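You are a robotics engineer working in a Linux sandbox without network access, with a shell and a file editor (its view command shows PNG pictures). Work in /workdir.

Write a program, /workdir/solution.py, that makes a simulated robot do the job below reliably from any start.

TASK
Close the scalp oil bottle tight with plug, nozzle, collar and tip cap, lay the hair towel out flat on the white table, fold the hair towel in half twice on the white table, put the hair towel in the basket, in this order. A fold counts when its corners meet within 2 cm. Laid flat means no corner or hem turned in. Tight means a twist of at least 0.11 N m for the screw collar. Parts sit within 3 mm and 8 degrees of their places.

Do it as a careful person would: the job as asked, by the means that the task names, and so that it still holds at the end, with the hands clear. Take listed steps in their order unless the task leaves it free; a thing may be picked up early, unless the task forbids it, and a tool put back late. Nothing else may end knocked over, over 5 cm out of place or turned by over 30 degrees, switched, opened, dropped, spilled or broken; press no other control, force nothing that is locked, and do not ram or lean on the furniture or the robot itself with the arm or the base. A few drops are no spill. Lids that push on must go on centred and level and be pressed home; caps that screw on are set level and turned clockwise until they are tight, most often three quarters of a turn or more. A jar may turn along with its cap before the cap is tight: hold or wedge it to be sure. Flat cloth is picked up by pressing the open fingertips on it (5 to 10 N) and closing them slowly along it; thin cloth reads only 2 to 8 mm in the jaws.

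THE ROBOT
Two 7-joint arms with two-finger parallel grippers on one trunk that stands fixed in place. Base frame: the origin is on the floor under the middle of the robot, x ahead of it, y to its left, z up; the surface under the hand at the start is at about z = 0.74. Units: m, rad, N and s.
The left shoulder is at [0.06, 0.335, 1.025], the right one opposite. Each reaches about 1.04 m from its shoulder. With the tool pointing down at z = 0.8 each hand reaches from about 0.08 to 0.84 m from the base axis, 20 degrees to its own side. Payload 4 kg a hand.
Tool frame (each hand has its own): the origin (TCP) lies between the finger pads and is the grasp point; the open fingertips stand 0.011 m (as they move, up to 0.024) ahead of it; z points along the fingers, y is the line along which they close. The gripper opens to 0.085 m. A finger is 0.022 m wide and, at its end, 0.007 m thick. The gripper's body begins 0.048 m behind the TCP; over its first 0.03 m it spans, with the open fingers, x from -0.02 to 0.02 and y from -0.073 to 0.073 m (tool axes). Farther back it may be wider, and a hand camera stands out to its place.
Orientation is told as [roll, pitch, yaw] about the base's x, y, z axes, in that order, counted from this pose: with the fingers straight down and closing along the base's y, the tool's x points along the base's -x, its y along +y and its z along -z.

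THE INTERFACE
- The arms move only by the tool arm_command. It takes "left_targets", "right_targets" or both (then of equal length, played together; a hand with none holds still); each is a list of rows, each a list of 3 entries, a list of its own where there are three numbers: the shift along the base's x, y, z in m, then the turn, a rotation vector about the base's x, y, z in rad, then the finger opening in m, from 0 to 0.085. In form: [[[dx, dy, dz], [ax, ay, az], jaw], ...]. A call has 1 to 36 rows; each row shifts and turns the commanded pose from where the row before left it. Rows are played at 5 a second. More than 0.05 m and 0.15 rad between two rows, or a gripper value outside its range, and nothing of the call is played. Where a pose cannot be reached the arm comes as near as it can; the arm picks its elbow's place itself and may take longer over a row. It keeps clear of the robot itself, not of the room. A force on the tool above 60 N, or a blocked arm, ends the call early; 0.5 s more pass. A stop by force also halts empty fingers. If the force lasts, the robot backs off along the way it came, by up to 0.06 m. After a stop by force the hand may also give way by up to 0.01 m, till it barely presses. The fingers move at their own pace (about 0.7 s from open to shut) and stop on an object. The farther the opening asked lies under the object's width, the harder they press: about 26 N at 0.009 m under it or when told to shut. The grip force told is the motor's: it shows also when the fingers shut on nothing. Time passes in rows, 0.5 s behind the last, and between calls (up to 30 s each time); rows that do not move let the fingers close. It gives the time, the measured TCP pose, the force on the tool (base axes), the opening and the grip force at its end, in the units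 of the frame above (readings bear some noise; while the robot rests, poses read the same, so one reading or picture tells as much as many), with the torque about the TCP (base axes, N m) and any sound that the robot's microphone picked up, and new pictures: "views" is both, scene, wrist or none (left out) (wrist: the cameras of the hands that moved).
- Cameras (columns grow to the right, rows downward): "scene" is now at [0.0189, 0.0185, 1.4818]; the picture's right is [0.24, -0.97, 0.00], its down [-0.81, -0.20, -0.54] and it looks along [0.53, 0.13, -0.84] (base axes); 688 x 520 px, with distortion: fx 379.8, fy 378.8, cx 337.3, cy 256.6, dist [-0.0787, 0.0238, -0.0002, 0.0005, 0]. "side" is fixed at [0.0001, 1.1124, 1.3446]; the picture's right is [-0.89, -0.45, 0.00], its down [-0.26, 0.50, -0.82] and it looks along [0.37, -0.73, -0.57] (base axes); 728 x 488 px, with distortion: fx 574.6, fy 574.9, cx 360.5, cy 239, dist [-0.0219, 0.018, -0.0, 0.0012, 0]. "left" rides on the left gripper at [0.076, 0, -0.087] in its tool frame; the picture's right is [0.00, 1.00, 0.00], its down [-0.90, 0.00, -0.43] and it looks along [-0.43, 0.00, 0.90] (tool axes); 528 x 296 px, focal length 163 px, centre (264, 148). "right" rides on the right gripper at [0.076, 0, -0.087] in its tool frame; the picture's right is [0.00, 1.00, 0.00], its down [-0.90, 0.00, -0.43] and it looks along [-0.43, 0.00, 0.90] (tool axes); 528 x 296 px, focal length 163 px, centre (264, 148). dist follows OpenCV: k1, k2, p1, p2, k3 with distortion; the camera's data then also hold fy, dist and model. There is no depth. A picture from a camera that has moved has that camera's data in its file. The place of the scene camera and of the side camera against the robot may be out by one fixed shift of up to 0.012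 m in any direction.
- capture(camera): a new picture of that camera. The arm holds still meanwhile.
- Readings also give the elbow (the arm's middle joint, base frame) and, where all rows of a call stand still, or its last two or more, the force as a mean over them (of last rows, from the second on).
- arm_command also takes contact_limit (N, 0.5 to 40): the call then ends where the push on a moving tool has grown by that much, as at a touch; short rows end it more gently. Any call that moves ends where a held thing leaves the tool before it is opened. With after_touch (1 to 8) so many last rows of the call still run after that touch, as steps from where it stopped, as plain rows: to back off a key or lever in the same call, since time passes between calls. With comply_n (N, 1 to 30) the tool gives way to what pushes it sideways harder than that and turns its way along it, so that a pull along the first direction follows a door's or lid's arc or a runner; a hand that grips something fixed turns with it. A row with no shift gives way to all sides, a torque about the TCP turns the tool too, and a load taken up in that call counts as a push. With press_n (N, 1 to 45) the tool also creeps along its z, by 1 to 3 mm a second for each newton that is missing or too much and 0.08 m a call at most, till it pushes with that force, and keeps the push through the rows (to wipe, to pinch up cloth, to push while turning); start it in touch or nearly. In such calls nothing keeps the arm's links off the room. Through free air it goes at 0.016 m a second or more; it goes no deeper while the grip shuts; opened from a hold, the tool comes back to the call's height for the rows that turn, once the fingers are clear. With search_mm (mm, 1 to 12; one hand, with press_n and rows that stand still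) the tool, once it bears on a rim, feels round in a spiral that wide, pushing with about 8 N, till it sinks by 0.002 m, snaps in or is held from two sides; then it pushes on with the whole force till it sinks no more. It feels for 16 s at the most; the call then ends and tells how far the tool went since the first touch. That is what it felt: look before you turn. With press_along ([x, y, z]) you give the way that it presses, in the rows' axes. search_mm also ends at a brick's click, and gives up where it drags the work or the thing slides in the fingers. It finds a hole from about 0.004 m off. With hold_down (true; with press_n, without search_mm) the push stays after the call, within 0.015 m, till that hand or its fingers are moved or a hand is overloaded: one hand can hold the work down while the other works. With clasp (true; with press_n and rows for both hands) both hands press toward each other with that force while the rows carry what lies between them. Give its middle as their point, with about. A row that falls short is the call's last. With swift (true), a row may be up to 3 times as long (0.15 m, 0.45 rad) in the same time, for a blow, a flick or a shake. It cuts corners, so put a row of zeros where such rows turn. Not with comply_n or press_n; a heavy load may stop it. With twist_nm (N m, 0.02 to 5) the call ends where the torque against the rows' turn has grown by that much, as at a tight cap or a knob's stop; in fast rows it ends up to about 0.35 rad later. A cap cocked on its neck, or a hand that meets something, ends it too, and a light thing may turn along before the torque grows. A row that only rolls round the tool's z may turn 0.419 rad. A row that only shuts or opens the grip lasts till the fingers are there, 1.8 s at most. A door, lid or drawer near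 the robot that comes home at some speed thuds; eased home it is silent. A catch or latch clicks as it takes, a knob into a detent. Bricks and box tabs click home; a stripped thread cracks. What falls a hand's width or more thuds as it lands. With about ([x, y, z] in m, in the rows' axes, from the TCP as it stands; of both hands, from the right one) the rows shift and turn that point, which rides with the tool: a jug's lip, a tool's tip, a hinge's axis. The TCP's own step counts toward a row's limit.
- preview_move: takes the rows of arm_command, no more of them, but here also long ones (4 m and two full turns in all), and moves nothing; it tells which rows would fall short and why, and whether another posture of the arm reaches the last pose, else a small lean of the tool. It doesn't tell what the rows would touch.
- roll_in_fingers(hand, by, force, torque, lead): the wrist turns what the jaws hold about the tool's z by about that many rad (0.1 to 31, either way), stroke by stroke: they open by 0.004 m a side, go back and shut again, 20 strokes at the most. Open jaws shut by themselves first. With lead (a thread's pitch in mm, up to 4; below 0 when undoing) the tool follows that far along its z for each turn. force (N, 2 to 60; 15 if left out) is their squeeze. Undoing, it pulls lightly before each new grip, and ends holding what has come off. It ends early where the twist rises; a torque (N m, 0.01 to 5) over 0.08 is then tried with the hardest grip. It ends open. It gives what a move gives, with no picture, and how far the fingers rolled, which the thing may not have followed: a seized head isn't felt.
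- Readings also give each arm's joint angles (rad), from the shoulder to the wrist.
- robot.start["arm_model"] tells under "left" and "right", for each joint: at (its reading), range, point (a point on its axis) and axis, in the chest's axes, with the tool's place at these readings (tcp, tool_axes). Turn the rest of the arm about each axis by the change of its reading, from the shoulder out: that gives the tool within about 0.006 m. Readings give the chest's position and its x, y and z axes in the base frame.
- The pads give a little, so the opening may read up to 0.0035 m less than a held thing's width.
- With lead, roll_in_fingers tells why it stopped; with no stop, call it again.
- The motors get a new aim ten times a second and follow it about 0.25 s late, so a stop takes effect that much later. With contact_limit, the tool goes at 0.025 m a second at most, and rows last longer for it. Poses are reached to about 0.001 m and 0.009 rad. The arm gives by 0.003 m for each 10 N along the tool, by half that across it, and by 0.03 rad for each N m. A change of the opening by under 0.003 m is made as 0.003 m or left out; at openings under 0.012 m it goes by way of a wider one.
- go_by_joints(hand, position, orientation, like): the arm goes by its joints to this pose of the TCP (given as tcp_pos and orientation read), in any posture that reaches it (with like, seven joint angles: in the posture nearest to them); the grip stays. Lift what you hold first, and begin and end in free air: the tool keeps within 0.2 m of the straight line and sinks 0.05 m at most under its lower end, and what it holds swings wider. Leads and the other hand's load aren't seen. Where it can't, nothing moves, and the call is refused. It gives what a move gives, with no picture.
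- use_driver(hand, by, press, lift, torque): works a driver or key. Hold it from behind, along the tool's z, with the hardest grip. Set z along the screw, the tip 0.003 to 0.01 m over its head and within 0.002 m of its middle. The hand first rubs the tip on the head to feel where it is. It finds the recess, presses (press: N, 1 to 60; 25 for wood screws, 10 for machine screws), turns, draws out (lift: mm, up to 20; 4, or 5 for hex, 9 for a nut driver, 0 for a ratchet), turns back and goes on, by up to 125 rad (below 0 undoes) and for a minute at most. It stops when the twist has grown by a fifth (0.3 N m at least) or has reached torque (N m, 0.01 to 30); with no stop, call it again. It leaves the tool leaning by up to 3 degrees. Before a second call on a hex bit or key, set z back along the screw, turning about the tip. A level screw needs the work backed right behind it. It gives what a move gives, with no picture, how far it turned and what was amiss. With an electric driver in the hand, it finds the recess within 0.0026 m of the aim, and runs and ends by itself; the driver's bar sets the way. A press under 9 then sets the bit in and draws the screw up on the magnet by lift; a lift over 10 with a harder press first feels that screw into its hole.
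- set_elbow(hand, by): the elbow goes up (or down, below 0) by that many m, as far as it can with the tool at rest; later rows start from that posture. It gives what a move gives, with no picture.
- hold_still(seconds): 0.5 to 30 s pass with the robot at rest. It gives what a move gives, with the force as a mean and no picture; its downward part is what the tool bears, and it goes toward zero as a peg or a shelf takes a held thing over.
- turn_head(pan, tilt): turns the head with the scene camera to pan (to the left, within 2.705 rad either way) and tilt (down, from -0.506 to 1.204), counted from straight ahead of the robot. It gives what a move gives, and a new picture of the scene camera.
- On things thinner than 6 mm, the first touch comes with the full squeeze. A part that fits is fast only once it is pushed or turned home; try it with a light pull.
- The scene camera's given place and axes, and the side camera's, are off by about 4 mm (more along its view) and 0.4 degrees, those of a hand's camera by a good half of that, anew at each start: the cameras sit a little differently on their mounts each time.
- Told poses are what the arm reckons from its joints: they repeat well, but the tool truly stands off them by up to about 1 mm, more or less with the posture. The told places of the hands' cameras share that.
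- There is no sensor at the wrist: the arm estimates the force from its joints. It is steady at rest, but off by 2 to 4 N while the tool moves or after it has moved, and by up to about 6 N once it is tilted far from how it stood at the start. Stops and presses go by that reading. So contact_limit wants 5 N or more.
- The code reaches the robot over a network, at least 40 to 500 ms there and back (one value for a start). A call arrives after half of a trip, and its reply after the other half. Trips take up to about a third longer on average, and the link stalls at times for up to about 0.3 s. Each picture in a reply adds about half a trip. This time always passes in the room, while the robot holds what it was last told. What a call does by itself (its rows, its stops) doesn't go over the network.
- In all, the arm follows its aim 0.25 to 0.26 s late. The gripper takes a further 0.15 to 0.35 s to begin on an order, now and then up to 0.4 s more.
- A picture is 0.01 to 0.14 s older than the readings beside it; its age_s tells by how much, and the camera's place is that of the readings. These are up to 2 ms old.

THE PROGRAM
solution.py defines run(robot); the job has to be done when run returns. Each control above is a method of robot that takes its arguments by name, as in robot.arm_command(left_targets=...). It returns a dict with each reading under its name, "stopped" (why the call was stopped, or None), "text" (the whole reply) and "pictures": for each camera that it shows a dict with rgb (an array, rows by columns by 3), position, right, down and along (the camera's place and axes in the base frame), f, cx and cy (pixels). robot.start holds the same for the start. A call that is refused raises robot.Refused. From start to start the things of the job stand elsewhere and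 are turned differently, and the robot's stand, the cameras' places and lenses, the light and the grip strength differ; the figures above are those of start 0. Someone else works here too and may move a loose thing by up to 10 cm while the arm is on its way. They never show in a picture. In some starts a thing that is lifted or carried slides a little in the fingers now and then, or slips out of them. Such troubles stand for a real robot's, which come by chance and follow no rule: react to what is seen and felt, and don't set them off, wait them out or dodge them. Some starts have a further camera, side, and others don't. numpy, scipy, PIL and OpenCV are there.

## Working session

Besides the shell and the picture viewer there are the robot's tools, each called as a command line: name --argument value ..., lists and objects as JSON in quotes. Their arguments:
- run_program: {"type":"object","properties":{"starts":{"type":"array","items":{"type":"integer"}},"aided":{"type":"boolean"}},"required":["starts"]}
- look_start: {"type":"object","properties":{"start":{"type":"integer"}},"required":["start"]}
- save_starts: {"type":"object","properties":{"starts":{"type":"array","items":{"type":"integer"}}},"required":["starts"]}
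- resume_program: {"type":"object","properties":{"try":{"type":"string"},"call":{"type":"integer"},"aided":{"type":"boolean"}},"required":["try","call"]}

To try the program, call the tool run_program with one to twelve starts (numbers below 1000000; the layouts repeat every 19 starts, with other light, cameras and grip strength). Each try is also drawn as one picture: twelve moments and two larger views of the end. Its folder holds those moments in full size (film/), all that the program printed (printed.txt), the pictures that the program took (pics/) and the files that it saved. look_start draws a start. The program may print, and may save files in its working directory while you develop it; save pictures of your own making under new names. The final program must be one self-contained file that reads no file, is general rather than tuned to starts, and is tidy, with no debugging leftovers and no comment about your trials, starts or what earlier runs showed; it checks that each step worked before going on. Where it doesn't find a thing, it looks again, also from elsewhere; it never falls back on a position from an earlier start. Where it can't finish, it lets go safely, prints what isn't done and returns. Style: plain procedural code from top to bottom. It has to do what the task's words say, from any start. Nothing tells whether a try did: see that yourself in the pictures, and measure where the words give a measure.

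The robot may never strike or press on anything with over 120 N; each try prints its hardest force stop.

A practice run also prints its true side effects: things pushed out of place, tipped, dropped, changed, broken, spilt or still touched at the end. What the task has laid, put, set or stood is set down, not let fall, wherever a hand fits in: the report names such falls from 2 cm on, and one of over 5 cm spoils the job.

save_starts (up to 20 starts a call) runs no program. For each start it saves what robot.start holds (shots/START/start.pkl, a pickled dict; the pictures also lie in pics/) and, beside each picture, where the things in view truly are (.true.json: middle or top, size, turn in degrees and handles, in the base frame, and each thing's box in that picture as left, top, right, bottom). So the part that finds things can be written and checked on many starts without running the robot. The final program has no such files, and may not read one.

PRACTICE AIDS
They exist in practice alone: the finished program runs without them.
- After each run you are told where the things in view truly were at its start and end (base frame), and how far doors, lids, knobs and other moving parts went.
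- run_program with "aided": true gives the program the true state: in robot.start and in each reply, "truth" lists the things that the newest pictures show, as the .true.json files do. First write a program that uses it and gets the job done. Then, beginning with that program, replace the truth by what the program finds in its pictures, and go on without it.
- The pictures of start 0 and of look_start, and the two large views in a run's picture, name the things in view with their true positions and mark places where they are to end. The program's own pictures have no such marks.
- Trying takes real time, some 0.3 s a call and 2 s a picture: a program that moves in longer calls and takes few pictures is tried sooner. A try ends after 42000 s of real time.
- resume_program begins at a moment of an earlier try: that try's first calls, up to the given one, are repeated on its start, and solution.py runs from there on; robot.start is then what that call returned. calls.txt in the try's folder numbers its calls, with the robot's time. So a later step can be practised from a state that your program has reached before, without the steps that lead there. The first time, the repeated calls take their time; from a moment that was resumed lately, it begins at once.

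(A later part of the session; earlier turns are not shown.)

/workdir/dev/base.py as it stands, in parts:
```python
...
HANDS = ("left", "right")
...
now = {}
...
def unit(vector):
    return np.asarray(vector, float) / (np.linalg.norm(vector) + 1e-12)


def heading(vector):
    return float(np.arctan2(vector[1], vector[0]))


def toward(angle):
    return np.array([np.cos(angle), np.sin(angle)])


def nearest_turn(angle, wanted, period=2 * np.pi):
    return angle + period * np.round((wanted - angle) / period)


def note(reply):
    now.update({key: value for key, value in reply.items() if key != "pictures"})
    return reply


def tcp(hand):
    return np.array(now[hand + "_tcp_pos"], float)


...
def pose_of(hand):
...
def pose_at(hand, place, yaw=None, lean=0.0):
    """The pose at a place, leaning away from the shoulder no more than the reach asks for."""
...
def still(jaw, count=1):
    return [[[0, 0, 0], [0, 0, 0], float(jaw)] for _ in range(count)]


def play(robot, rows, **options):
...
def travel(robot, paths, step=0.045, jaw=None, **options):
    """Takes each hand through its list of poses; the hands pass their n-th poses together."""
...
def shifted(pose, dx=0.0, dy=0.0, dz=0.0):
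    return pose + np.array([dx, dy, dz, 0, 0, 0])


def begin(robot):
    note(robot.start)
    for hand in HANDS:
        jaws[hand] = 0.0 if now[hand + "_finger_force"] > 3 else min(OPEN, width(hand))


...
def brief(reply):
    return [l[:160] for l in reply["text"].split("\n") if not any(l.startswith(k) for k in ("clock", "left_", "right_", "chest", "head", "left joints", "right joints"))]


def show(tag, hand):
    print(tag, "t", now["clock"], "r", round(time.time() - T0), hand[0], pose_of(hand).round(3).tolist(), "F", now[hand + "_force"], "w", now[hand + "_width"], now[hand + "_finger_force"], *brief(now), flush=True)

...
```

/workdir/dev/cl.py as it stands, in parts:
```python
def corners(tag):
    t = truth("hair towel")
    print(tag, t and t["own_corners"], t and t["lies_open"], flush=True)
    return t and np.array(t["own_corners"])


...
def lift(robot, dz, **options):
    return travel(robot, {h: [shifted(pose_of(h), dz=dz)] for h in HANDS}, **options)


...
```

```bash
cd /workdir && cut -c1-260 runs/020_start0/printed.txt | head -36; cat runs/020_start0/calls.txt | sed -n 19,45p | tr '\n' ';'; ls runs/020_start0/pics | grep png | tr '\n' ' '
```

```text
screw collar at t 34.9 r 221 l [0.501, 0.517, 0.772, -0.052, 0.0, 0.002] F [0.4, 1.3, 1.9] w 0.0464 0.7
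gripped t 36.4 r 242 l [0.502, 0.518, 0.774, -0.049, -0.0, -0.002] F [-1.7, 1.7, 3.8] w 0.0296 26.0
    g scalp  [568, 471, 794] -92.0 0; nozzle [568, 471, 865] -92.0 0; drip p [568, 471, 844] -92.0 0; screw  [503, 518, 754] -82.0 1; tip ca [437, 504, 752] -92.0 0;
above t 39.7 r 264 l [0.568, 0.471, 0.884, -0.053, 0.004, -0.002] F [1.3, 2.0, 0.7] w 0.0296 25.7
    a scalp  [568, 471, 794] -92.0 0; nozzle [568, 471, 865] -92.0 0; drip p [568, 471, 844] -92.0 0; screw  [569, 471, 864] -83.0 0; tip ca [437, 504, 752] -92.0 0;
touch t 41.8 r 282 l [0.567, 0.471, 0.869, -0.052, -0.0, -0.005] F [0.0, 0.7, 0.5] w 0.0293 26.0 stopped in row 7 (left hand): the force on the tool changed by as much as was asked; the commanded pose now lies on the row's line, as far along as the tool got
over seat 0.010299999999999976
    t scalp  [568, 471, 794] -92.0 1; nozzle [568, 471, 865] -92.0 1; drip p [568, 471, 845] -92.0 1; screw  [568, 471, 849] -82.0 1; tip ca [437, 504, 752] -92.0 0;
    turned scalp  [567, 471, 794] -106.0 1; nozzle [568, 471, 865] -106.0 1; drip p [568, 471, 845] -106.0 1; screw  [568, 471, 849] -96.0 1; tip ca [437, 504, 752] -92.0 0;
rolled t 56.7 r 422 l [0.567, 0.471, 0.869, -4.302, -0.006, 0.007] F [-0.5, 1.5, 0.4] w 0.0449 0.1 fingers rolled: 3.997 strokes: 2
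[-0.13, -0.05, -0.08]
    r scalp  [568, 471, 794] 25.0 0; nozzle [567, 470, 865] 26.0 0; drip p [568, 471, 844] 25.0 0; screw  [568, 471, 849] 35.0 0; tip ca [437, 504, 752] -92.0 0;
rolled t 79.9 r 586 l [0.567, 0.472, 0.869, -5.131, 0.002, 0.009] F [-0.1, 1.3, 0.6] w 0.0449 0.1 fingers rolled: 3.997 strokes: 3
[-0.3, -0.18, 0.05]
    r scalp  [566, 472, 794] 158.0 0; nozzle [566, 473, 865] 158.0 0; drip p [566, 472, 844] 158.0 0; screw  [566, 472, 849] 166.0 0; tip ca [437, 504, 752] -92.0 0;
rolled t 103.9 r 739 l [0.566, 0.473, 0.869, -5.973, 0.006, 0.012] F [1.2, 1.8, 1.5] w 0.0449 0.0 fingers rolled: 3.997 strokes: 2
[-0.23, -0.04, 0.02]
    r scalp  [565, 474, 794] -70.0 0; nozzle [565, 474, 865] -71.0 0; drip p [565, 474, 844] -71.0 0; screw  [565, 474, 849] -63.0 0; tip ca [437, 504, 752] -92.0 0;
pressed t 108.3 r 772 l [0.569, 0.474, 0.859, -5.972, 0.007, 0.0] F [-3.4, 2.1, 26.3] w 0.0289 25.5
[-0.2, -0.06, -0.04]
twist t 110.2 r 789 l [0.57, 0.474, 0.858, -6.124, 0.012, -0.007] F [-2.7, 1.7, 28.8] w 0.0289 25.6
[-0.36, -0.14, -0.09]
    w scalp  [567, 473, 794] -70.0 1; nozzle [568, 472, 865] -71.0 1; drip p [568, 473, 844] -70.0 1; screw  [568, 473, 849] -66.0 1; tip ca [438, 504, 752] -92.0 0;
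twist t 112.2 r 808 l [0.571, 0.473, 0.856, -6.269, 0.01, -0.009] F [-1.1, -0.1, 27.9] w 0.0289 25.9
[-0.08, 0.0, -0.12]
    w scalp  [568, 473, 794] -70.0 1; nozzle [568, 472, 865] -71.0 1; drip p [568, 473, 844] -71.0 1; screw  [568, 473, 849] -74.0 1; tip ca [438, 504, 752] -92.0 0;
twist t 114.2 r 831 l [0.571, 0.473, 0.85, -6.421, 0.008, -0.01] F [-0.6, -1.1, 31.0] w 0.0289 25.2
[-0.11, 0.24, -0.06]
    w scalp  [568, 473, 793] -78.0 0; nozzle [569, 472, 864] -78.0 0; drip p [568, 473, 844] -78.0 0; screw  [568, 473, 848] -83.0 0; tip ca [438, 504, 752] -92.0 0;
twist t 116.2 r 855 l [0.572, 0.472, 0.85, -6.571, 0.008, -0.012] F [0.1, 0.5, 30.7] w 0.0289 25.4
[-0.07, 0.13, -0.12]
    w scalp  [569, 473, 793] -87.0 0; nozzle [569, 472, 864] -87.0 0; drip p [569, 473, 844] -87.0 0; screw  [569, 473, 848] -91.0 0; tip ca [438, 504, 752] -92.0 0;
twist t 118.1 r 877 l [0.571, 0.472, 0.85, -6.721, 0.005, -0.012] F [1.7, 0.1, 30.1] w 0.0289 25.9
[-0.37, 0.26, -0.01]
    w scalp  [569, 473, 793] -95.0 0; nozzle [569, 472, 864] -95.0 0; drip p [569, 473, 844] -95.0 0; screw  [569, 473, 848] -100.0 0; tip ca [438, 504, 752] -92.0 0;
twist t 119.7 r 895 l [0.571, 0.472, 0.85, -6.854, 0.002, -0.018] F [3.1, -0.3, 26.4] w 0.0289 25.7 left hand out of reach, approached as far as the arm can: row 4 (row 4: joint 7 at its end (1 is at the shoulder); short by 0.0 m and 0.017 rad)
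19 32.3 s arm_command;20 33.8 s arm_command;21 34.9 s arm_command;22 36.4 s arm_command;23 38.4 s arm_command;24 39.7 s arm_command;25 41.8 s arm_command;26 43.0 s arm_command;27 56.7 s roll_in_fingers;28 56.9 s capture;29 79.9 s roll_in_fingers;30 80.1 s capture;31 103.9 s roll_in_fingers;32 104.1 s capture;33 106.0 s arm_command;34 108.3 s arm_command;35 110.2 s arm_command;36 112.2 s arm_command;37 114.2 s arm_command;38 116.2 s arm_command;39 118.1 s arm_command;40 119.7 s arm_command;41 121.6 s arm_command;42 129.5 s arm_command;43 133.5 s arm_command;44 134.7 s arm_command;45 136.6 s arm_command;024_left.png 025_left.png 029_left.png 031_left.png 032_left.png 037_left.png 040_left.png 043_left.png 046_left.png 048_left.png 049_left.png 050_left.png 052_left.png 053_left.png 055_left.png 057_left.png 058_left.png 062_left.png 064_left.png 065_left.png 067_left.png 069_left.png 
```

```bash
cd /workdir
sed -n '/^def run/,$p' runs/015_start0/solution.py; cut -c1-250 runs/015_start0/printed.txt; sed -n '/^def run/,$p' runs/014_start0/solution.py
```

```text
def run(robot):
    begin(robot)
    c = corners("flat")
    ml, mr = (c[2] + c[3])[:2] / 2, (c[0] + c[1])[:2] / 2
    u = unit(ml - mr)
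    pinch2(robot, {"left": (ml - 0.025 * u, 0), "right": (mr + 0.025 * u, 0)})
    corners("p")
    x = ml[0]
    both(robot, (x, 0.86), (x - 0.01, 0.93), step=0.025, views="scene"); show("f", "left"); show("f", "right"); corners("hang")
    both(robot, (x - 0.03, 0.905), (x + 0.01, 0.89), (x + 0.06, 0.83), (x + 0.11, 0.785), (x + 0.135, 0.775), step=0.015, views="scene"); show("f", "left"); corners("laid")
    play(robot, {h: still(0.04) for h in HANDS}); corners("open")
    lift(robot, 0.1, views="both"); corners("up")
flat [[0.623, -0.125, 0.743], [0.341, -0.118, 0.745], [0.335, 0.312, 0.749], [0.618, 0.331, 0.743]] 0.94
pinched t 133.6 r 115 l [0.477, 0.295, 0.768, -4.718, -0.002, -0.002] F [-0.3, 0.9, 6.3] w 0.0048 25.5
pinched t 133.6 r 115 r [0.484, -0.094, 0.767, -1.566, 0.001, -0.009] F [1.2, 0.2, 8.4] w 0.0044 26.2
p [[0.608, -0.124, 0.743], [0.362, -0.126, 0.745], [0.353, 0.325, 0.745], [0.598, 0.33, 0.743]] 0.89
f t 135.7 r 157 l [0.466, 0.295, 0.927, -4.718, -0.003, 0.002] F [-0.7, 2.1, -0.7] w 0.0044 25.7
f t 135.7 r 157 r [0.465, -0.096, 0.926, -1.565, -0.004, 0.002] F [0.7, -0.2, -1.0] w 0.0044 26.2
hang [[0.459, -0.125, 0.776], [0.419, -0.116, 0.782], [0.464, 0.328, 0.774], [0.478, 0.327, 0.776]] 0.17
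f t 140.1 r 237 l [0.612, 0.295, 0.776, -4.717, 0.007, -0.0] F [-2.2, 1.7, 3.5] w 0.0048 26.2
laid [[0.497, -0.125, 0.744], [0.486, -0.124, 0.755], [0.484, 0.328, 0.751], [0.499, 0.327, 0.743]] 0.49
open [[0.489, -0.122, 0.744], [0.477, -0.121, 0.755], [0.469, 0.322, 0.75], [0.485, 0.323, 0.743]] 0.5
up [[0.489, -0.122, 0.744], [0.477, -0.121, 0.755], [0.469, 0.322, 0.75], [0.484, 0.323, 0.743]] 0.5
def run(robot):
    begin(robot)
    c = corners("flat")
    pinch2(robot, {"left": at_corner(c, 2), "right": at_corner(c, 1)})
    corners("p")
    gl, gr = at_corner(c, 3)[0], at_corner(c, 0)[0]
    travel(robot, {"left": fold_path("left", gl), "right": fold_path("right", gr)}, step=0.02, views="both"); show("f", "left"); show("f", "right"); corners("over")
    play(robot, {h: still(0.04) for h in HANDS}); corners("open")
    lift(robot, 0.1, views="both"); corners("up")
```

```bash
cd /workdir && cat > dev/e5.py <<'EOF'

def spread(c):
    return round(max(np.linalg.norm(a[:2] - b[:2]) for a in c for b in c), 4)


def pinch_at(robot, poses, jaw, press):
    travel(robot, {h: [shifted(p, dz=0.10), p] for h, p in poses.items()}, jaw=jaw); print(brief(now))
    rows = still(jaw, 6) + [still(j)[0] for j in np.linspace(jaw, 0.03, 5)[1:]] + still(0, 1)
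    play(robot, {h: rows for h in poses}, press_n=press, views="wrist")
    for h in poses:
        show("pinched", h)
    corners("p")


def carry(robot, spots, **options):
    """spots: (middle x, middle y, z, heading from right to left hand, half distance)"""
    base = heading(tcp("left") - tcp("right"))
    yaws = {h: pose_of(h)[3] for h in HANDS}
    paths = {h: [pose_at(h, (*(np.array([x, y]) + s * half * toward(a)), z), yaws[h] + nearest_turn(a - base, 0)) for x, y, z, a, half in spots] for h, s in (("left", 1), ("right", -1))}
    r = travel(robot, paths, **options)
    print(brief(r), now["left_force"], now["right_force"])
    return r


def lay(robot, end, way, a, half, leg, floor=0.74, low=0.035):
    z = floor + leg + 0.004
    L = leg + 0.015
    pts = [(-L, z + 0.012), (-L + 0.04, z - 0.004), (-0.075, floor + low + 0.055), (-0.025, floor + low + 0.01), (0, floor + low)]
    carry(robot, [(*(end + pts[0][0] * way), z + 0.04, a, half), (*(end + pts[0][0] * way), pts[0][1], a, half)], step=0.025, views="scene"); corners("hang")
    note(robot.capture(camera="side"))
    carry(robot, [(*(end + s * way), z, a, half) for s, z in pts[1:]], step=0.015, views="scene"); corners("laid")
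    play(robot, {h: still(0.045) for h in HANDS}); corners("open")
    lift(robot, 0.12, views="both")
    return corners("up")


def run(robot):
    begin(robot)
    c = corners("flat")
    far, near = (c[0] + c[3])[:2] / 2, (c[1] + c[2])[:2] / 2
    u = unit(far - near)
    off = np.array([0, -0.0065])
    a = heading(u)
    travel(robot, {"left": [pose_at("left", (0.6, 0.3, 0.95), -np.pi)], "right": [pose_at("right", (0.38, -0.05, 0.92), -np.pi)]})
    pinch_at(robot, {"left": pose_at("left", (*(far - 0.025 * u + off), 0.771), a - np.pi), "right": pose_at("right", (*(near + 0.025 * u + off), 0.771), a - np.pi)}, 0.058, 8)
    m = (tcp("left") + tcp("right"))[:2] / 2
    half = np.linalg.norm(tcp("left") - tcp("right")) / 2 + 0.004
    carry(robot, [(*m, 0.90, a, half)], step=0.025)
    c = lay(robot, np.array([0.48, 0.19]), np.array([0, 1.0]), 0, half, 0.225)
    print("fold1", (c[0] - c[3]).round(3), (c[1] - c[2]).round(3))
    mid = ((c[0] + c[3]) / 2 + (c[1] + c[2]) / 2)[:2] / 2
    u = unit(((c[0] + c[3]) - (c[1] + c[2]))[:2]); v = np.array([-u[1], u[0]])
    off = -0.009 * u
    a = heading(v)
    travel(robot, {"left": [pose_at("left", (0.55, 0.3, 0.95), -4.2)], "right": [pose_at("right", (0.40, 0.0, 0.92), -np.pi)]})
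    travel(robot, {"left": [pose_at("left", (0.48, 0.25, 0.92), -np.pi / 2)], "right": [pose_at("right", (0.48, -0.05, 0.92), -1.5 * np.pi)]})
    pinch_at(robot, {"left": pose_at("left", (*(mid + 0.19 * v + off), 0.775), a - np.pi), "right": pose_at("right", (*(mid + 0.025 * v + off), 0.775), a - 2 * np.pi)}, 0.075, 10)
    m = (tcp("left") + tcp("right"))[:2] / 2
    half = np.linalg.norm(tcp("left") - tcp("right")) / 2 + 0.002
    carry(robot, [(*m, 0.87, a, half)], step=0.025)
    c = lay(robot, np.array([0.58, 0.09]), np.array([1.0, 0]), np.pi / 2, half, 0.15, low=0.04)
    print("fold2", spread(c))
    travel(robot, {"left": [pose_at("left", (0.45, 0.45, 1.0), -np.pi / 2)], "right": [pose_at("right", (0.45, -0.25, 1.0), -1.5 * np.pi)]}, views="both")
    note(robot.capture(camera="side"))
EOF
cat dev/base.py dev/cl.py dev/e5.py > solution.py
```

```text
(no output)
```

resume_program --try "013_start0" --call 44 --aided true

```text
start 0: the program ran to its end; ended at 187 s after 21 calls; force stops 0; side effects: towel basket was pushed out of place; picture: runs/021_start0/film.png
truly, at the start (base frame, m): scalp oil bottle middle [0.564, 0.478, 0.794], turned -93.0 degrees; nozzle middle [0.492, 0.452, 0.763], turned -93.0 degrees; drip plug middle [0.496, 0.51, 0.753], turned -93.0 degrees; screw collar middle [0.431, 0.457, 0.753], turned -93.0 degrees; tip cap middle [0.436, 0.513, 0.752], turned -93.0 degrees; hair towel middle [0.529, 0.164, 0.766], its own corners [[0.596, 0.236, 0.743], [0.527, 0.178, 0.743], [0.398, 0.239, 0.743], [0.573, 0.116, 0.783]], 20% lying open; white table top [0.665, 0.172, 0.74], turned 90.0 degrees; towel basket top [0.495, -0.188, 0.744], turned -90.0 degrees; small yellow tray middle [0.504, 0.481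, 0.745], turned -93.0 degrees; yellow t-shirt middle [0.722, 0.433, 0.772], its own corners (two of the hem, then the upper outer ends) [[0.801, 0.437, 0.741], [0.729, 0.429, 0.741], [0.673, 0.531, 0.741], [0.777, 0.356, 0.741]], the middle of its top edge [0.638, 0.456, 0.745], 21% lying open; basket middle [0.495, -0.188, 0.762], turned -90.0 degrees
truly, at the end (base frame, m): scalp oil bottle middle [0.564, 0.478, 0.794], turned -93.0 degrees; nozzle middle [0.492, 0.452, 0.763], turned -93.0 degrees; drip plug middle [0.496, 0.51, 0.753], turned -93.0 degrees; screw collar middle [0.431, 0.457, 0.753], turned -93.0 degrees; tip cap middle [0.436, 0.513, 0.752], turned -93.0 degrees; hair towel middle [0.531, 0.091, 0.752], its own corners [[0.468, -0.023, 0.744], [0.446, -0.006, 0.761], [0.436, 0.009, 0.748], [0.443, -0.004, 0.743]], 28% lying open; white table top [0.665, 0.172, 0.74], turned 90.0 degrees; towel basket top [0.495, -0.272, 0.744], turned -90.0 degrees; basket middle [0.495, -0.272, 0.762], turned -90.0 degrees; small yellow tray middle [0.504, 0.481, 0.745], turned -93.0 degrees; yellow t-shirt middle [0.722, 0.433, 0.772], its own corners (two of the hem, then the upper outer ends) [[0.801, 0.437, 0.741], [0.729, 0.429, 0.741], [0.673, 0.531, 0.741], [0.777, 0.356, 0.741]], the middle of its top edge [0.638, 0.456, 0.745], 21% lying open; mini blender base middle [0.739, -0.103, 0.782], turned -90.0 degrees; brush cushion middle [0.583, -0.547, 0.746], turned -5.0 degrees
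flat [[0.623, -0.125, 0.743], [0.341, -0.118, 0.745], [0.335, 0.312, 0.749], [0.618, 0.331, 0.743]] 0.94
[]
pinched t 138.8 r 110 l [0.599, 0.096, 0.768, -3.119, -0.005, -0.007] F [1.4, 0.9, 8.0] w 0.0064 7.7
pinched t 138.8 r 110 r [0.362, 0.093, 0.767, -3.12, 0.003, -0.009] F [0.8, -0.4, 8.0] w 0.006 9.3
p [[0.638, -0.103, 0.743], [0.344, -0.103, 0.744], [0.339, 0.298, 0.745], [0.63, 0.308, 0.743]] 0.89
[] [-0.5, 0.8, -0.2] [2.7, -1.5, 1.1]
[] [-0.4, 1.8, 2.3] [3.2, -0.9, -0.1]
hang [[0.634, -0.059, 0.743], [0.346, -0.058, 0.751], [0.348, -0.044, 0.748], [0.63, -0.035, 0.743]] 0.08
[] [-0.9, -0.4, 2.6] [3.8, -1.9, 1.3]
laid [[0.642, -0.023, 0.743], [0.345, -0.019, 0.752], [0.347, -0.006, 0.743], [0.641, 0.0, 0.743]] 0.48
open [[0.642, -0.024, 0.743], [0.345, -0.02, 0.752], [0.347, -0.007, 0.743], [0.641, -0.001, 0.743]] 0.5
up [[0.642, -0.024, 0.743], [0.345, -0.02, 0.752], [0.347, -0.007, 0.743], [0.641, -0.001, 0.743]] 0.5
fold1 [ 0.001 -0.023  0.   ] [-0.002 -0.013  0.009]
[]
pinched t 170.3 r 402 l [0.485, 0.176, 0.772, -1.564, -0.001, -0.0] F [-1.1, 0.2, 10.0] w 0.0104 23.8
pinched t 170.3 r 402 r [0.486, 0.013, 0.77, -4.711, 0.002, -0.007] F [3.6, -1.1, 9.9] w 0.014 24.3
p [[0.62, -0.022, 0.743], [0.375, -0.012, 0.754], [0.371, -0.003, 0.743], [0.619, -0.002, 0.743]] 0.41
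[] [1.1, -0.5, -2.9] [2.7, 1.7, 0.6]
[] [1.2, -0.5, 0.2] [0.4, -2.0, 0.2]
hang [[0.423, -0.029, 0.759], [0.382, -0.012, 0.773], [0.406, 0.0, 0.753], [0.423, -0.012, 0.752]] 0.1
[] [-1.5, 0.0, 5.0] [0.6, 0.2, 3.0]
laid [[0.486, -0.028, 0.744], [0.462, -0.012, 0.76], [0.452, 0.001, 0.748], [0.46, -0.011, 0.743]] 0.24
open [[0.469, -0.023, 0.744], [0.446, -0.006, 0.761], [0.436, 0.009, 0.748], [0.443, -0.004, 0.743]] 0.27
up [[0.468, -0.023, 0.744], [0.446, -0.006, 0.761], [0.436, 0.009, 0.748], [0.443, -0.004, 0.743]] 0.28
fold2 0.0453
```

```bash
cd /workdir; ls runs/021_start0/pics | grep png | tr '\n' ' '; python3 - <<'EOF'
import sys,glob; sys.path.insert(0,'tools')
from ortho import *
fs=sorted(glob.glob('runs/021_start0/pics/*_scene.png'))[1:]
ims=[]
for f in fs:
    im=cv2.imread(f)[60:360,200:480]; im=cv2.resize(im,None,fx=1.3,fy=1.3); cv2.putText(im,f[-13:-4],(3,12),0,.45,(0,0,255)); ims.append(im)
for f in sorted(glob.glob('runs/021_start0/pics/*_side.png'))[1:]:
    im=cv2.imread(f)[60:360,220:500]; im=cv2.resize(im,None,fx=1.3,fy=1.3); cv2.putText(im,f[-13:-4],(3,12),0,.45,(0,0,255)); ims.append(im)
while len(ims)%4: ims.append(ims[0]*0)
cv2.imwrite('v/a.png',np.vstack([np.hstack(ims[j:j+4]) for j in range(0,len(ims),4)]))
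EOF
```

```text
069_scene.png 072_left.png 072_right.png 075_scene.png 076_side.png 077_scene.png 079_left.png 079_right.png 079_scene.png 084_left.png 084_right.png 087_scene.png 088_side.png 089_scene.png 091_left.png 091_right.png 091_scene.png 092_left.png 092_right.png 092_scene.png 093_side.png 
```

View /workdir/v/a.png

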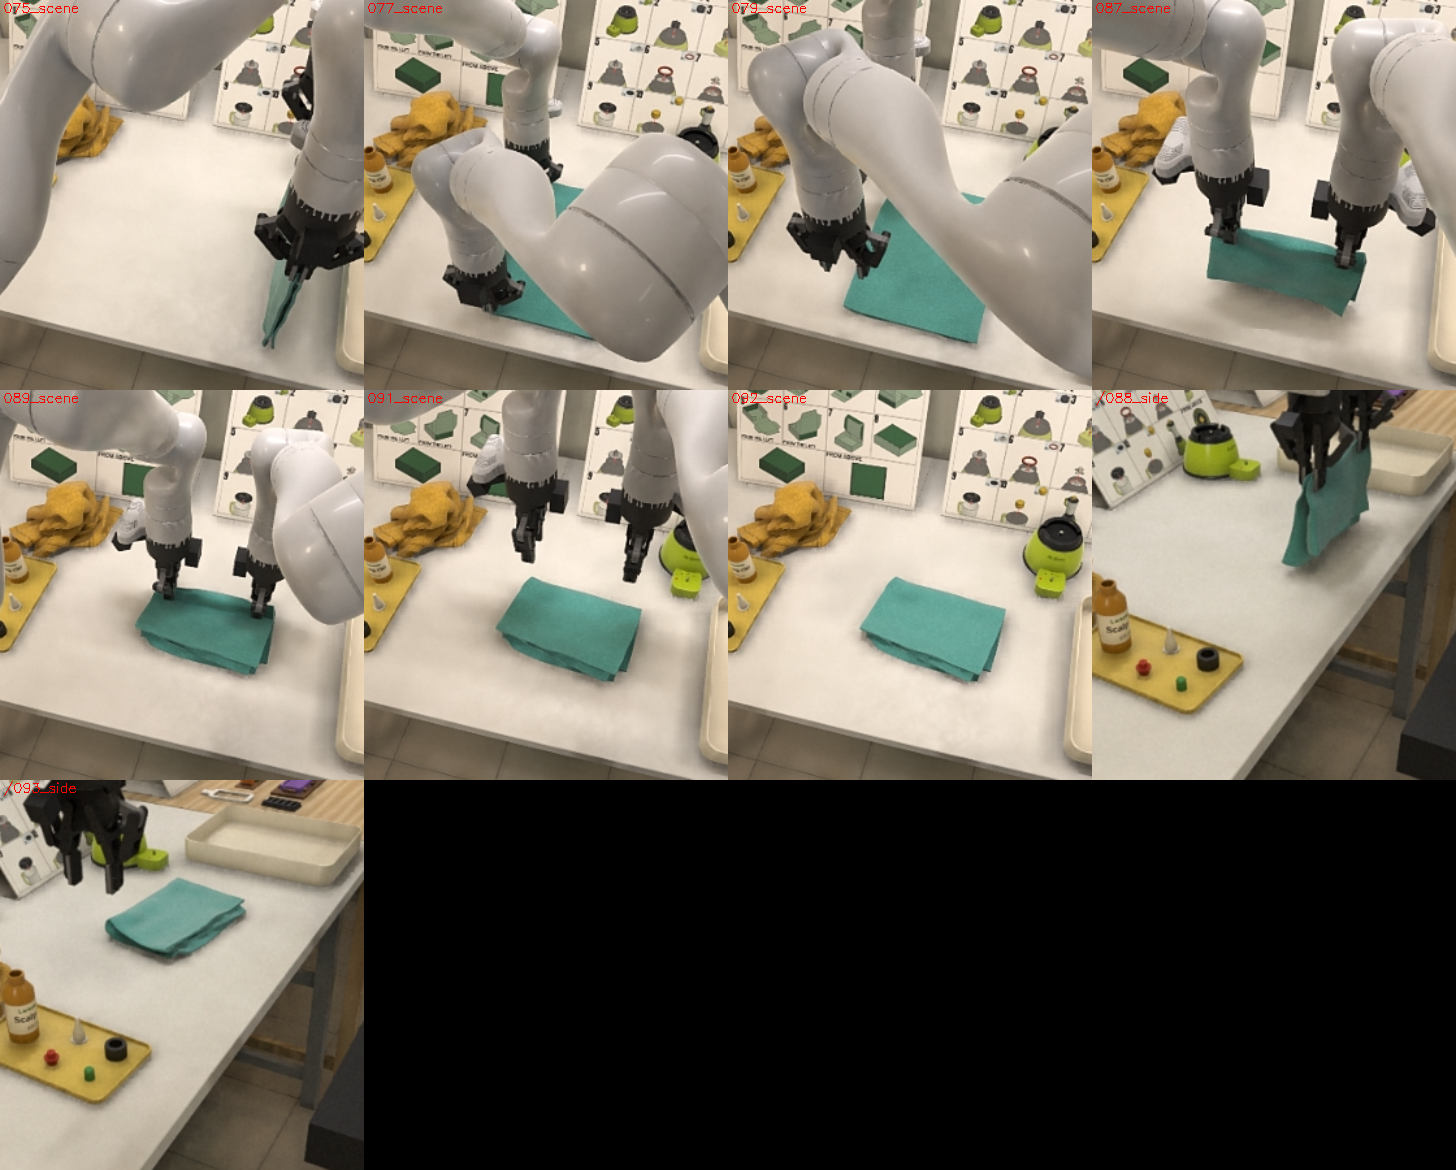

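```bash
cd /workdir
python3 - <<'EOF'
s=open('dev/e5.py').read()
s=s[:s.index('def lay(')]
open('dev/e5lib.py','w').write(s)
EOF
cat > dev/e6.py <<'EOF'

def lay(robot, end, way, a, half, leg, floor=0.74, low=0.035):
    z = floor + leg + 0.01
    L = leg + 0.015
    pts = [(-L - 0.07, z + 0.02), (-L - 0.01, z - 0.005), (-L + 0.04, z - 0.025), (-0.075, floor + low + 0.055), (-0.025, floor + low + 0.01), (0, floor + low)]
    carry(robot, [(*(end + pts[0][0] * way), z + 0.03, a, half)] * 3, step=0.025); corners("hang")
    carry(robot, [(*(end + s * way), z, a, half) for s, z in pts], step=0.015); corners("laid")
    play(robot, {h: still(0.045) for h in HANDS})
    lift(robot, 0.12)
    return corners("up")


def run(robot):
    begin(robot)
    c = corners("flat")
    far, near = (c[0] + c[3])[:2] / 2, (c[1] + c[2])[:2] / 2
    u = unit(far - near)
    off = np.array([0, -0.0065])
    a = heading(u)
    travel(robot, {"left": [pose_at("left", (0.6, 0.3, 0.95), -np.pi)], "right": [pose_at("right", (0.38, -0.05, 0.92), -np.pi)]})
    pinch_at(robot, {"left": pose_at("left", (*(far - 0.025 * u + off), 0.771), a - np.pi), "right": pose_at("right", (*(near + 0.025 * u + off), 0.771), a - np.pi)}, 0.058, 8)
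    m = (tcp("left") + tcp("right"))[:2] / 2
    half = np.linalg.norm(tcp("left") - tcp("right")) / 2 + 0.004
    carry(robot, [(*m, 1.0, a, half)], step=0.025)
    c = lay(robot, np.array([0.50, 0.21]), np.array([0, 1.0]), 0, half, 0.225)
    print("fold1", (c[0] - c[3]).round(3), (c[1] - c[2]).round(3))
    travel(robot, {"left": [pose_at("left", (0.55, 0.3, 0.95), -4.2)], "right": [pose_at("right", (0.40, 0.0, 0.92), -np.pi)]})
    travel(robot, {"left": [pose_at("left", (0.42, 0.25, 0.95), -np.pi)], "right": [pose_at("right", (0.42, -0.05, 0.95), -np.pi)]}, views="both")
    fold2(robot, c)


def fold2(robot, c, inset=0.008, short=0.025):
    near, far = (c[1] + c[2])[:2] / 2, (c[0] + c[3])[:2] / 2
    u = unit(far - near); v = np.array([-u[1], u[0]])
    a = heading(v)
    pinch_at(robot, {"left": pose_at("left", (*(near + 0.185 * v + inset * u), 0.775), a - 1.5 * np.pi), "right": pose_at("right", (*(near + 0.040 * v + inset * u), 0.775), a - 1.5 * np.pi)}, 0.065, 10)
    m = (tcp("left") + tcp("right"))[:2] / 2
    half = np.linalg.norm((tcp("left") - tcp("right"))[:2]) / 2 - 0.003
    D = np.linalg.norm(far - near) - inset - short
    carry(robot, [(*(m + s * D * u), z, a, half) for s, z in ((0.12, 0.82), (0.35, 0.885), (0.55, 0.89))], step=0.02, views="scene"); corners("top")
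    note(robot.capture(camera="side"))
    carry(robot, [(*(m + s * D * u), z, a, half) for s, z in ((0.8, 0.85), (1, 0.805))], step=0.015, views="both"); corners("over")
    note(robot.capture(camera="side"))
    play(robot, {h: still(0.05) for h in HANDS}); corners("open")
    lift(robot, 0.12, views="both")
    c = corners("up")
    print("fold2", spread(c))
    note(robot.capture(camera="side"))
EOF
cat dev/base.py dev/cl.py dev/e5lib.py dev/e6.py > solution.py
```

```text
(no output)
```

resume_program --try "013_start0" --call 44 --aided true

```text
start 0: the program ran to its end; ended at 179 s after 19 calls; force stops 0; side effects: towel basket was pushed out of place; picture: runs/022_start0/film.png
truly, at the start (base frame, m): scalp oil bottle middle [0.564, 0.478, 0.794], turned -93.0 degrees; nozzle middle [0.492, 0.452, 0.763], turned -93.0 degrees; drip plug middle [0.496, 0.51, 0.753], turned -93.0 degrees; screw collar middle [0.431, 0.457, 0.753], turned -93.0 degrees; tip cap middle [0.436, 0.513, 0.752], turned -93.0 degrees; hair towel middle [0.529, 0.164, 0.766], its own corners [[0.596, 0.236, 0.743], [0.527, 0.178, 0.743], [0.398, 0.239, 0.743], [0.573, 0.116, 0.783]], 20% lying open; white table top [0.665, 0.172, 0.74], turned 90.0 degrees; towel basket top [0.495, -0.188, 0.744], turned -90.0 degrees; small yellow tray middle [0.504, 0.481, 0.745], turned -93.0 degrees; yellow t-shirt middle [0.722, 0.433, 0.772], its own corners (two of the hem, then the upper outer ends) [[0.801, 0.437, 0.741], [0.729, 0.429, 0.741], [0.673, 0.531, 0.741], [0.777, 0.356, 0.741]], the middle of its top edge [0.638, 0.456, 0.745], 21% lying open; basket middle [0.495, -0.188, 0.762], turned -90.0 degrees
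truly, at the end (base frame, m): scalp oil bottle middle [0.564, 0.478, 0.794], turned -93.0 degrees; nozzle middle [0.492, 0.452, 0.763], turned -93.0 degrees; drip plug middle [0.496, 0.51, 0.753], turned -93.0 degrees; screw collar middle [0.431, 0.457, 0.753], turned -93.0 degrees; tip cap middle [0.436, 0.513, 0.752], turned -93.0 degrees; hair towel middle [0.64, 0.112, 0.751], its own corners [[0.658, -0.008, 0.746], [0.747, 0.008, 0.743], [0.717, 0.002, 0.748], [0.659, 0.008, 0.743]], 32% lying open; white table top [0.665, 0.172, 0.74], turned 90.0 degrees; towel basket top [0.495, -0.272, 0.744], turned -90.0 degrees; mini blender base middle [0.739, -0.103, 0.782], turned -90.0 degrees; yellow t-shirt middle [0.722, 0.433, 0.772], its own corners (two of the hem, then the upper outer ends) [[0.801, 0.437, 0.741], [0.729, 0.429, 0.741], [0.673, 0.531, 0.741], [0.777, 0.356, 0.741]], the middle of its top edge [0.638, 0.456, 0.745], 21% lying open; leaflet middle [0.924, -0.068, 0.873], turned -90.0 degrees; leaflet middle [0.924, 0.412, 0.873], turned -90.0 degrees; small yellow tray middle [0.504, 0.481, 0.745], turned -93.0 degrees; basket middle [0.495, -0.272, 0.762], turned -90.0 degrees
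flat [[0.623, -0.125, 0.743], [0.341, -0.118, 0.745], [0.335, 0.312, 0.749], [0.618, 0.331, 0.743]] 0.94
[]
pinched t 139.2 r 132 l [0.598, 0.095, 0.768, -3.115, 0.0, -0.007] F [0.5, 0.9, 8.3] w 0.0068 7.4
pinched t 139.2 r 132 r [0.364, 0.092, 0.769, -3.12, 0.002, -0.009] F [1.8, 0.9, 8.0] w 0.006 20.4
p [[0.637, -0.103, 0.743], [0.344, -0.104, 0.744], [0.34, 0.3, 0.745], [0.63, 0.308, 0.743]] 0.89
[] [0.2, 1.0, -0.4] [2.0, -1.0, -1.7]
[] [-3.1, 0.8, -0.4] [3.7, 0.3, -0.8]
hang [[0.655, -0.115, 0.768], [0.369, -0.112, 0.773], [0.371, -0.095, 0.771], [0.656, -0.09, 0.768]] 0.08
[] [-1.8, 1.6, 1.0] [3.9, -1.2, 1.8]
laid [[0.66, -0.003, 0.745], [0.365, 0.005, 0.752], [0.366, 0.014, 0.743], [0.661, 0.013, 0.743]] 0.48
up [[0.66, -0.004, 0.745], [0.365, 0.004, 0.753], [0.366, 0.013, 0.743], [0.661, 0.012, 0.743]] 0.5
fold1 [-0.001 -0.016  0.002] [-0.001 -0.009  0.01 ]
[]
pinched t 167.2 r 462 l [0.378, 0.184, 0.769, -3.168, -0.023, -0.01] F [-2.4, -14.0, 10.5] w 0.0137 24.3
pinched t 167.2 r 462 r [0.374, 0.061, 0.771, -3.147, 0.04, -0.007] F [1.5, 14.9, 10.4] w 0.014 23.7
p [[0.654, -0.007, 0.746], [0.363, 0.042, 0.744], [0.366, 0.046, 0.741], [0.655, 0.009, 0.743]] 0.47
[] [-2.2, -7.1, 0.3] [1.1, 8.0, 1.6]
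top [[0.654, -0.007, 0.746], [0.511, 0.043, 0.843], [0.514, 0.053, 0.83], [0.655, 0.009, 0.743]] 0.25
[] [3.4, 0.2, -0.9] [-2.2, 1.1, 1.3]
over [[0.658, -0.007, 0.746], [0.63, 0.041, 0.767], [0.627, 0.056, 0.759], [0.659, 0.009, 0.743]] 0.21
open [[0.658, -0.008, 0.747], [0.632, 0.013, 0.775], [0.629, 0.054, 0.764], [0.659, 0.008, 0.743]] 0.23
up [[0.658, -0.008, 0.746], [0.747, 0.008, 0.743], [0.717, 0.002, 0.748], [0.659, 0.008, 0.743]] 0.32
fold2 0.0904
```

```bash
cd /workdir && cat > tools/pic.py <<'EOF'
"""pic.py run [kinds] : montage of a run's pictures, cropped round the teal towel"""
import cv2,sys,glob,numpy as np,argparse
a=argparse.ArgumentParser(); a.add_argument('files',nargs='+'); a.add_argument('-c',type=int,default=4); a.add_argument('-w',type=int,default=200); a.add_argument('-p',type=int,default=340)
a=a.parse_args()
ims=[]
for f in a.files:
    im=cv2.imread(f); hsv=cv2.cvtColor(im,cv2.COLOR_BGR2HSV)
    m=((hsv[...,0]>80)&(hsv[...,0]<100)&(hsv[...,1]>90)&(hsv[...,2]>40)).astype(np.uint8)
    m=cv2.morphologyEx(m,cv2.MORPH_OPEN,np.ones((5,5)))
    ys,xs=np.nonzero(m)
    cx,cy=(np.median(xs),np.median(ys)) if len(xs) else (im.shape[1]/2,im.shape[0]/2)
    w=a.w if not ('left' in f or 'right' in f) else 296
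    crop=cv2.getRectSubPix(im,(w,w),(float(np.clip(cx,w/2,im.shape[1]-w/2)),float(np.clip(cy,w/2,im.shape[0]-w/2))))
    crop=cv2.resize(crop,(a.p,a.p),interpolation=cv2.INTER_CUBIC)
    p=f.split('/'); cv2.putText(crop,p[1]+' '+p[-1][:-4],(3,12),0,0.42,(0,0,255),1); ims.append(crop)
c=min(a.c,len(ims))
while len(ims)%c: ims.append(ims[0]*0)
cv2.imwrite('v/a.png',np.vstack([np.hstack(ims[j:j+c]) for j in range(0,len(ims),c)]))
EOF
tail -21 runs/022_start0/calls.txt | tr '\n' ';'; ls runs/022_start0/pics | grep png | tr '\n' ' '; python3 tools/pic.py $(ls runs/022_start0/pics/*.png | tail -14 | grep -v left)
```

```text
43 121.2 s arm_command;44 124.3 s arm_command;45 127.4 s arm_command;46 130.5 s arm_command;47 139.2 s arm_command;48 142.5 s arm_command;49 145.2 s arm_command;50 151.7 s arm_command;51 153.2 s arm_command;52 155.2 s arm_command;53 158.2 s arm_command;54 160.6 s arm_command;55 162.7 s arm_command;56 167.2 s arm_command;57 170.3 s arm_command;58 170.6 s capture;59 174.7 s arm_command;60 175.1 s capture;61 177.2 s arm_command;62 178.6 s arm_command;63 179.1 s capture;069_scene.png 072_left.png 072_right.png 081_left.png 081_right.png 081_scene.png 083_left.png 083_right.png 084_scene.png 085_side.png 086_left.png 086_right.png 086_scene.png 087_side.png 089_left.png 089_right.png 089_scene.png 090_side.png 
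```

View /workdir/v/a.png

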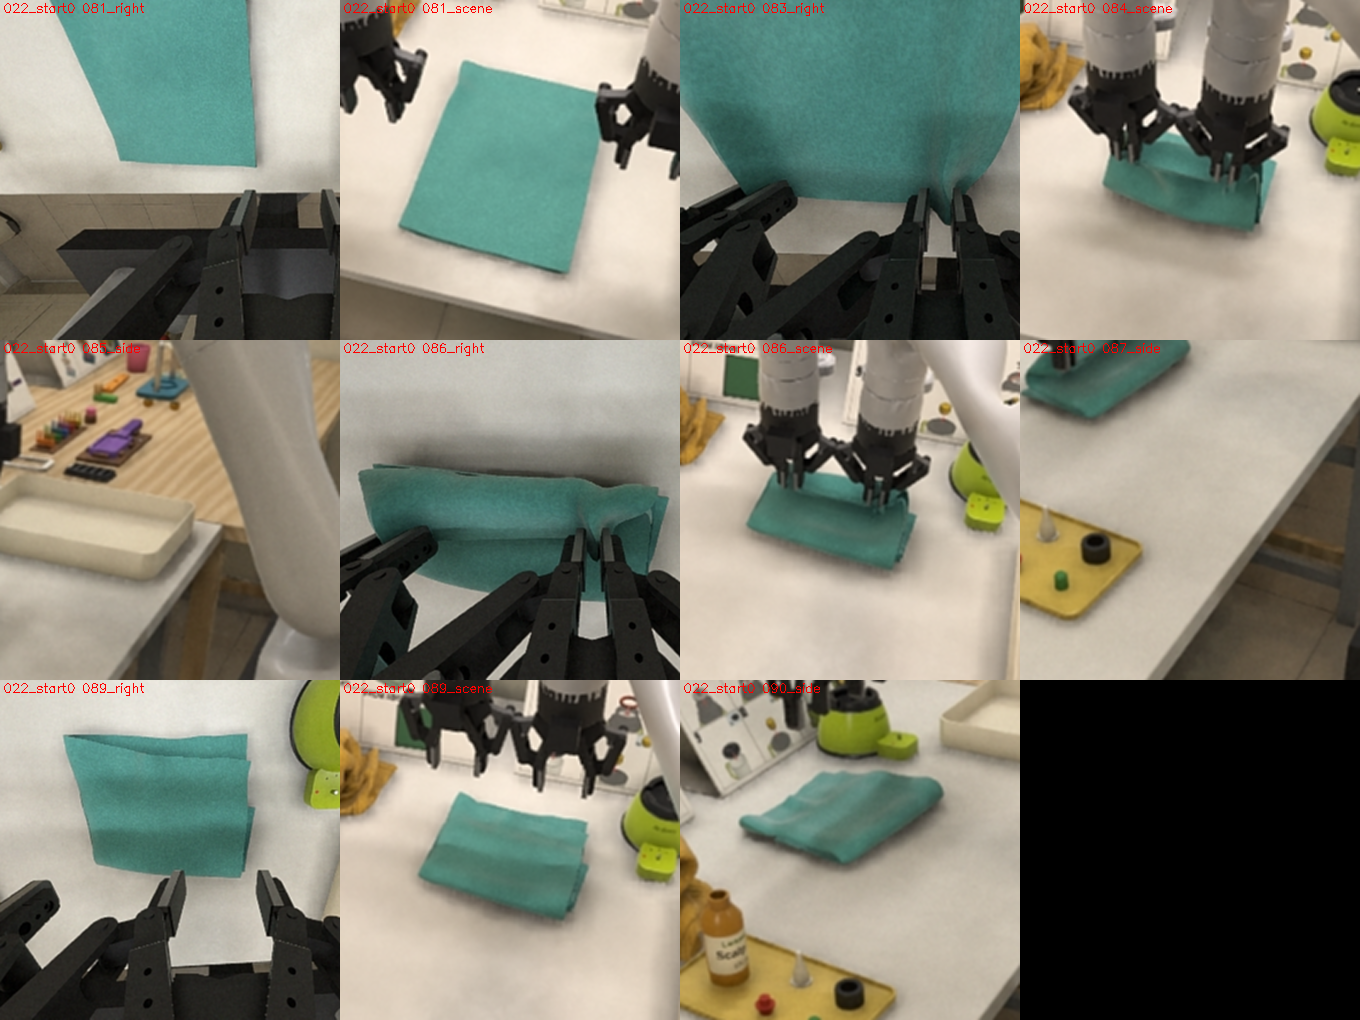

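```bash
cd /workdir
cut -c1-230 runs/016_start0/printed.txt; cut -c1-230 runs/017_start0/printed.txt; python3 tools/pic.py runs/017_start0/pics/08[49]_scene.png runs/017_start0/pics/085_side.png runs/017_start0/pics/089_left.png $(ls runs/016_start0/pics/*_s*.png | tail -4)
```

```text
once [[0.489, -0.122, 0.744], [0.477, -0.121, 0.755], [0.469, 0.322, 0.75], [0.484, 0.323, 0.743]] 0.5
pinched t 151.7 r 307 l [0.518, 0.099, 0.771, -3.134, -0.005, -0.007] F [-0.1, 1.7, 10.3] w 0.0104 24.1
p [[0.478, -0.09, 0.744], [0.466, -0.088, 0.754], [0.459, 0.288, 0.75], [0.474, 0.29, 0.743]] 0.43
hang t 154.5 r 346 l [0.512, 0.081, 1.004, -3.143, 0.002, 0.006] F [-0.7, 1.2, -0.8] w 0.0092 21.3
hang [[0.475, 0.051, 0.788], [0.46, 0.035, 0.794], [0.45, 0.12, 0.794], [0.471, 0.068, 0.763]] 0.08
laid t 161.2 r 426 l [0.516, 0.26, 0.783, -3.145, -0.003, -0.005] F [0.5, 0.7, 3.0] w 0.0092 20.8
laid [[0.475, 0.069, 0.75], [0.462, 0.066, 0.757], [0.428, 0.108, 0.746], [0.472, 0.053, 0.743]] 0.26
open [[0.478, 0.061, 0.75], [0.465, 0.057, 0.758], [0.429, 0.098, 0.746], [0.475, 0.045, 0.743]] 0.29
up [[0.478, 0.061, 0.75], [0.465, 0.057, 0.758], [0.429, 0.098, 0.746], [0.475, 0.045, 0.743]] 0.29
once [[0.489, -0.122, 0.744], [0.477, -0.121, 0.755], [0.469, 0.322, 0.75], [0.484, 0.323, 0.743]] 0.5
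pinched t 155.5 r 108 l [0.483, 0.096, 0.771, -3.138, -0.004, -0.014] F [2.6, 3.1, 9.3] w 0.0144 22.4
p [[0.463, -0.092, 0.744], [0.452, -0.089, 0.754], [0.444, 0.293, 0.749], [0.459, 0.296, 0.743]] 0.46
hang t 158.5 r 144 l [0.477, 0.046, 1.021, -3.146, 0.005, 0.014] F [0.3, -0.8, -1.6] w 0.0137 21.0
hang [[0.444, 0.009, 0.812], [0.45, -0.01, 0.818], [0.413, 0.017, 0.807], [0.426, 0.019, 0.779]] 0.1
laid t 165.8 r 216 l [0.48, 0.246, 0.783, -3.141, -0.002, -0.005] F [1.3, -0.1, 0.8] w 0.014 20.9
laid [[0.439, 0.066, 0.755], [0.429, 0.069, 0.76], [0.398, 0.077, 0.744], [0.434, 0.033, 0.743]] 0.28
up [[0.44, 0.063, 0.755], [0.43, 0.065, 0.761], [0.399, 0.074, 0.744], [0.436, 0.031, 0.743]] 0.29
0.0567
pinched t 178.1 r 344 l [0.516, 0.143, 0.778, -4.716, 0.001, -0.007] F [-1.0, -1.0, 13.8] w 0.0216 20.9
p [[0.455, 0.073, 0.754], [0.446, 0.078, 0.758], [0.421, 0.084, 0.744], [0.447, 0.041, 0.743]] 0.22
hang t 180.1 r 380 l [0.513, 0.148, 0.894, -4.707, 0.009, 0.003] F [0.2, 3.5, -0.7] w 0.0189 20.8
hang [[0.462, 0.081, 0.837], [0.452, 0.081, 0.843], [0.496, 0.086, 0.772], [0.455, 0.059, 0.811]] 0.16
down t 182.9 r 435 l [0.514, 0.096, 0.785, -4.71, -0.002, -0.0] F [-2.0, 1.6, 8.7] w 0.0189 20.0
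down [[0.453, 0.032, 0.759], [0.443, 0.034, 0.765], [0.453, 0.045, 0.743], [0.435, 0.012, 0.743]] 0.19
up [[0.443, 0.02, 0.759], [0.433, 0.019, 0.766], [0.439, 0.034, 0.743], [0.431, -0.004, 0.743]] 0.24
0.0388
```

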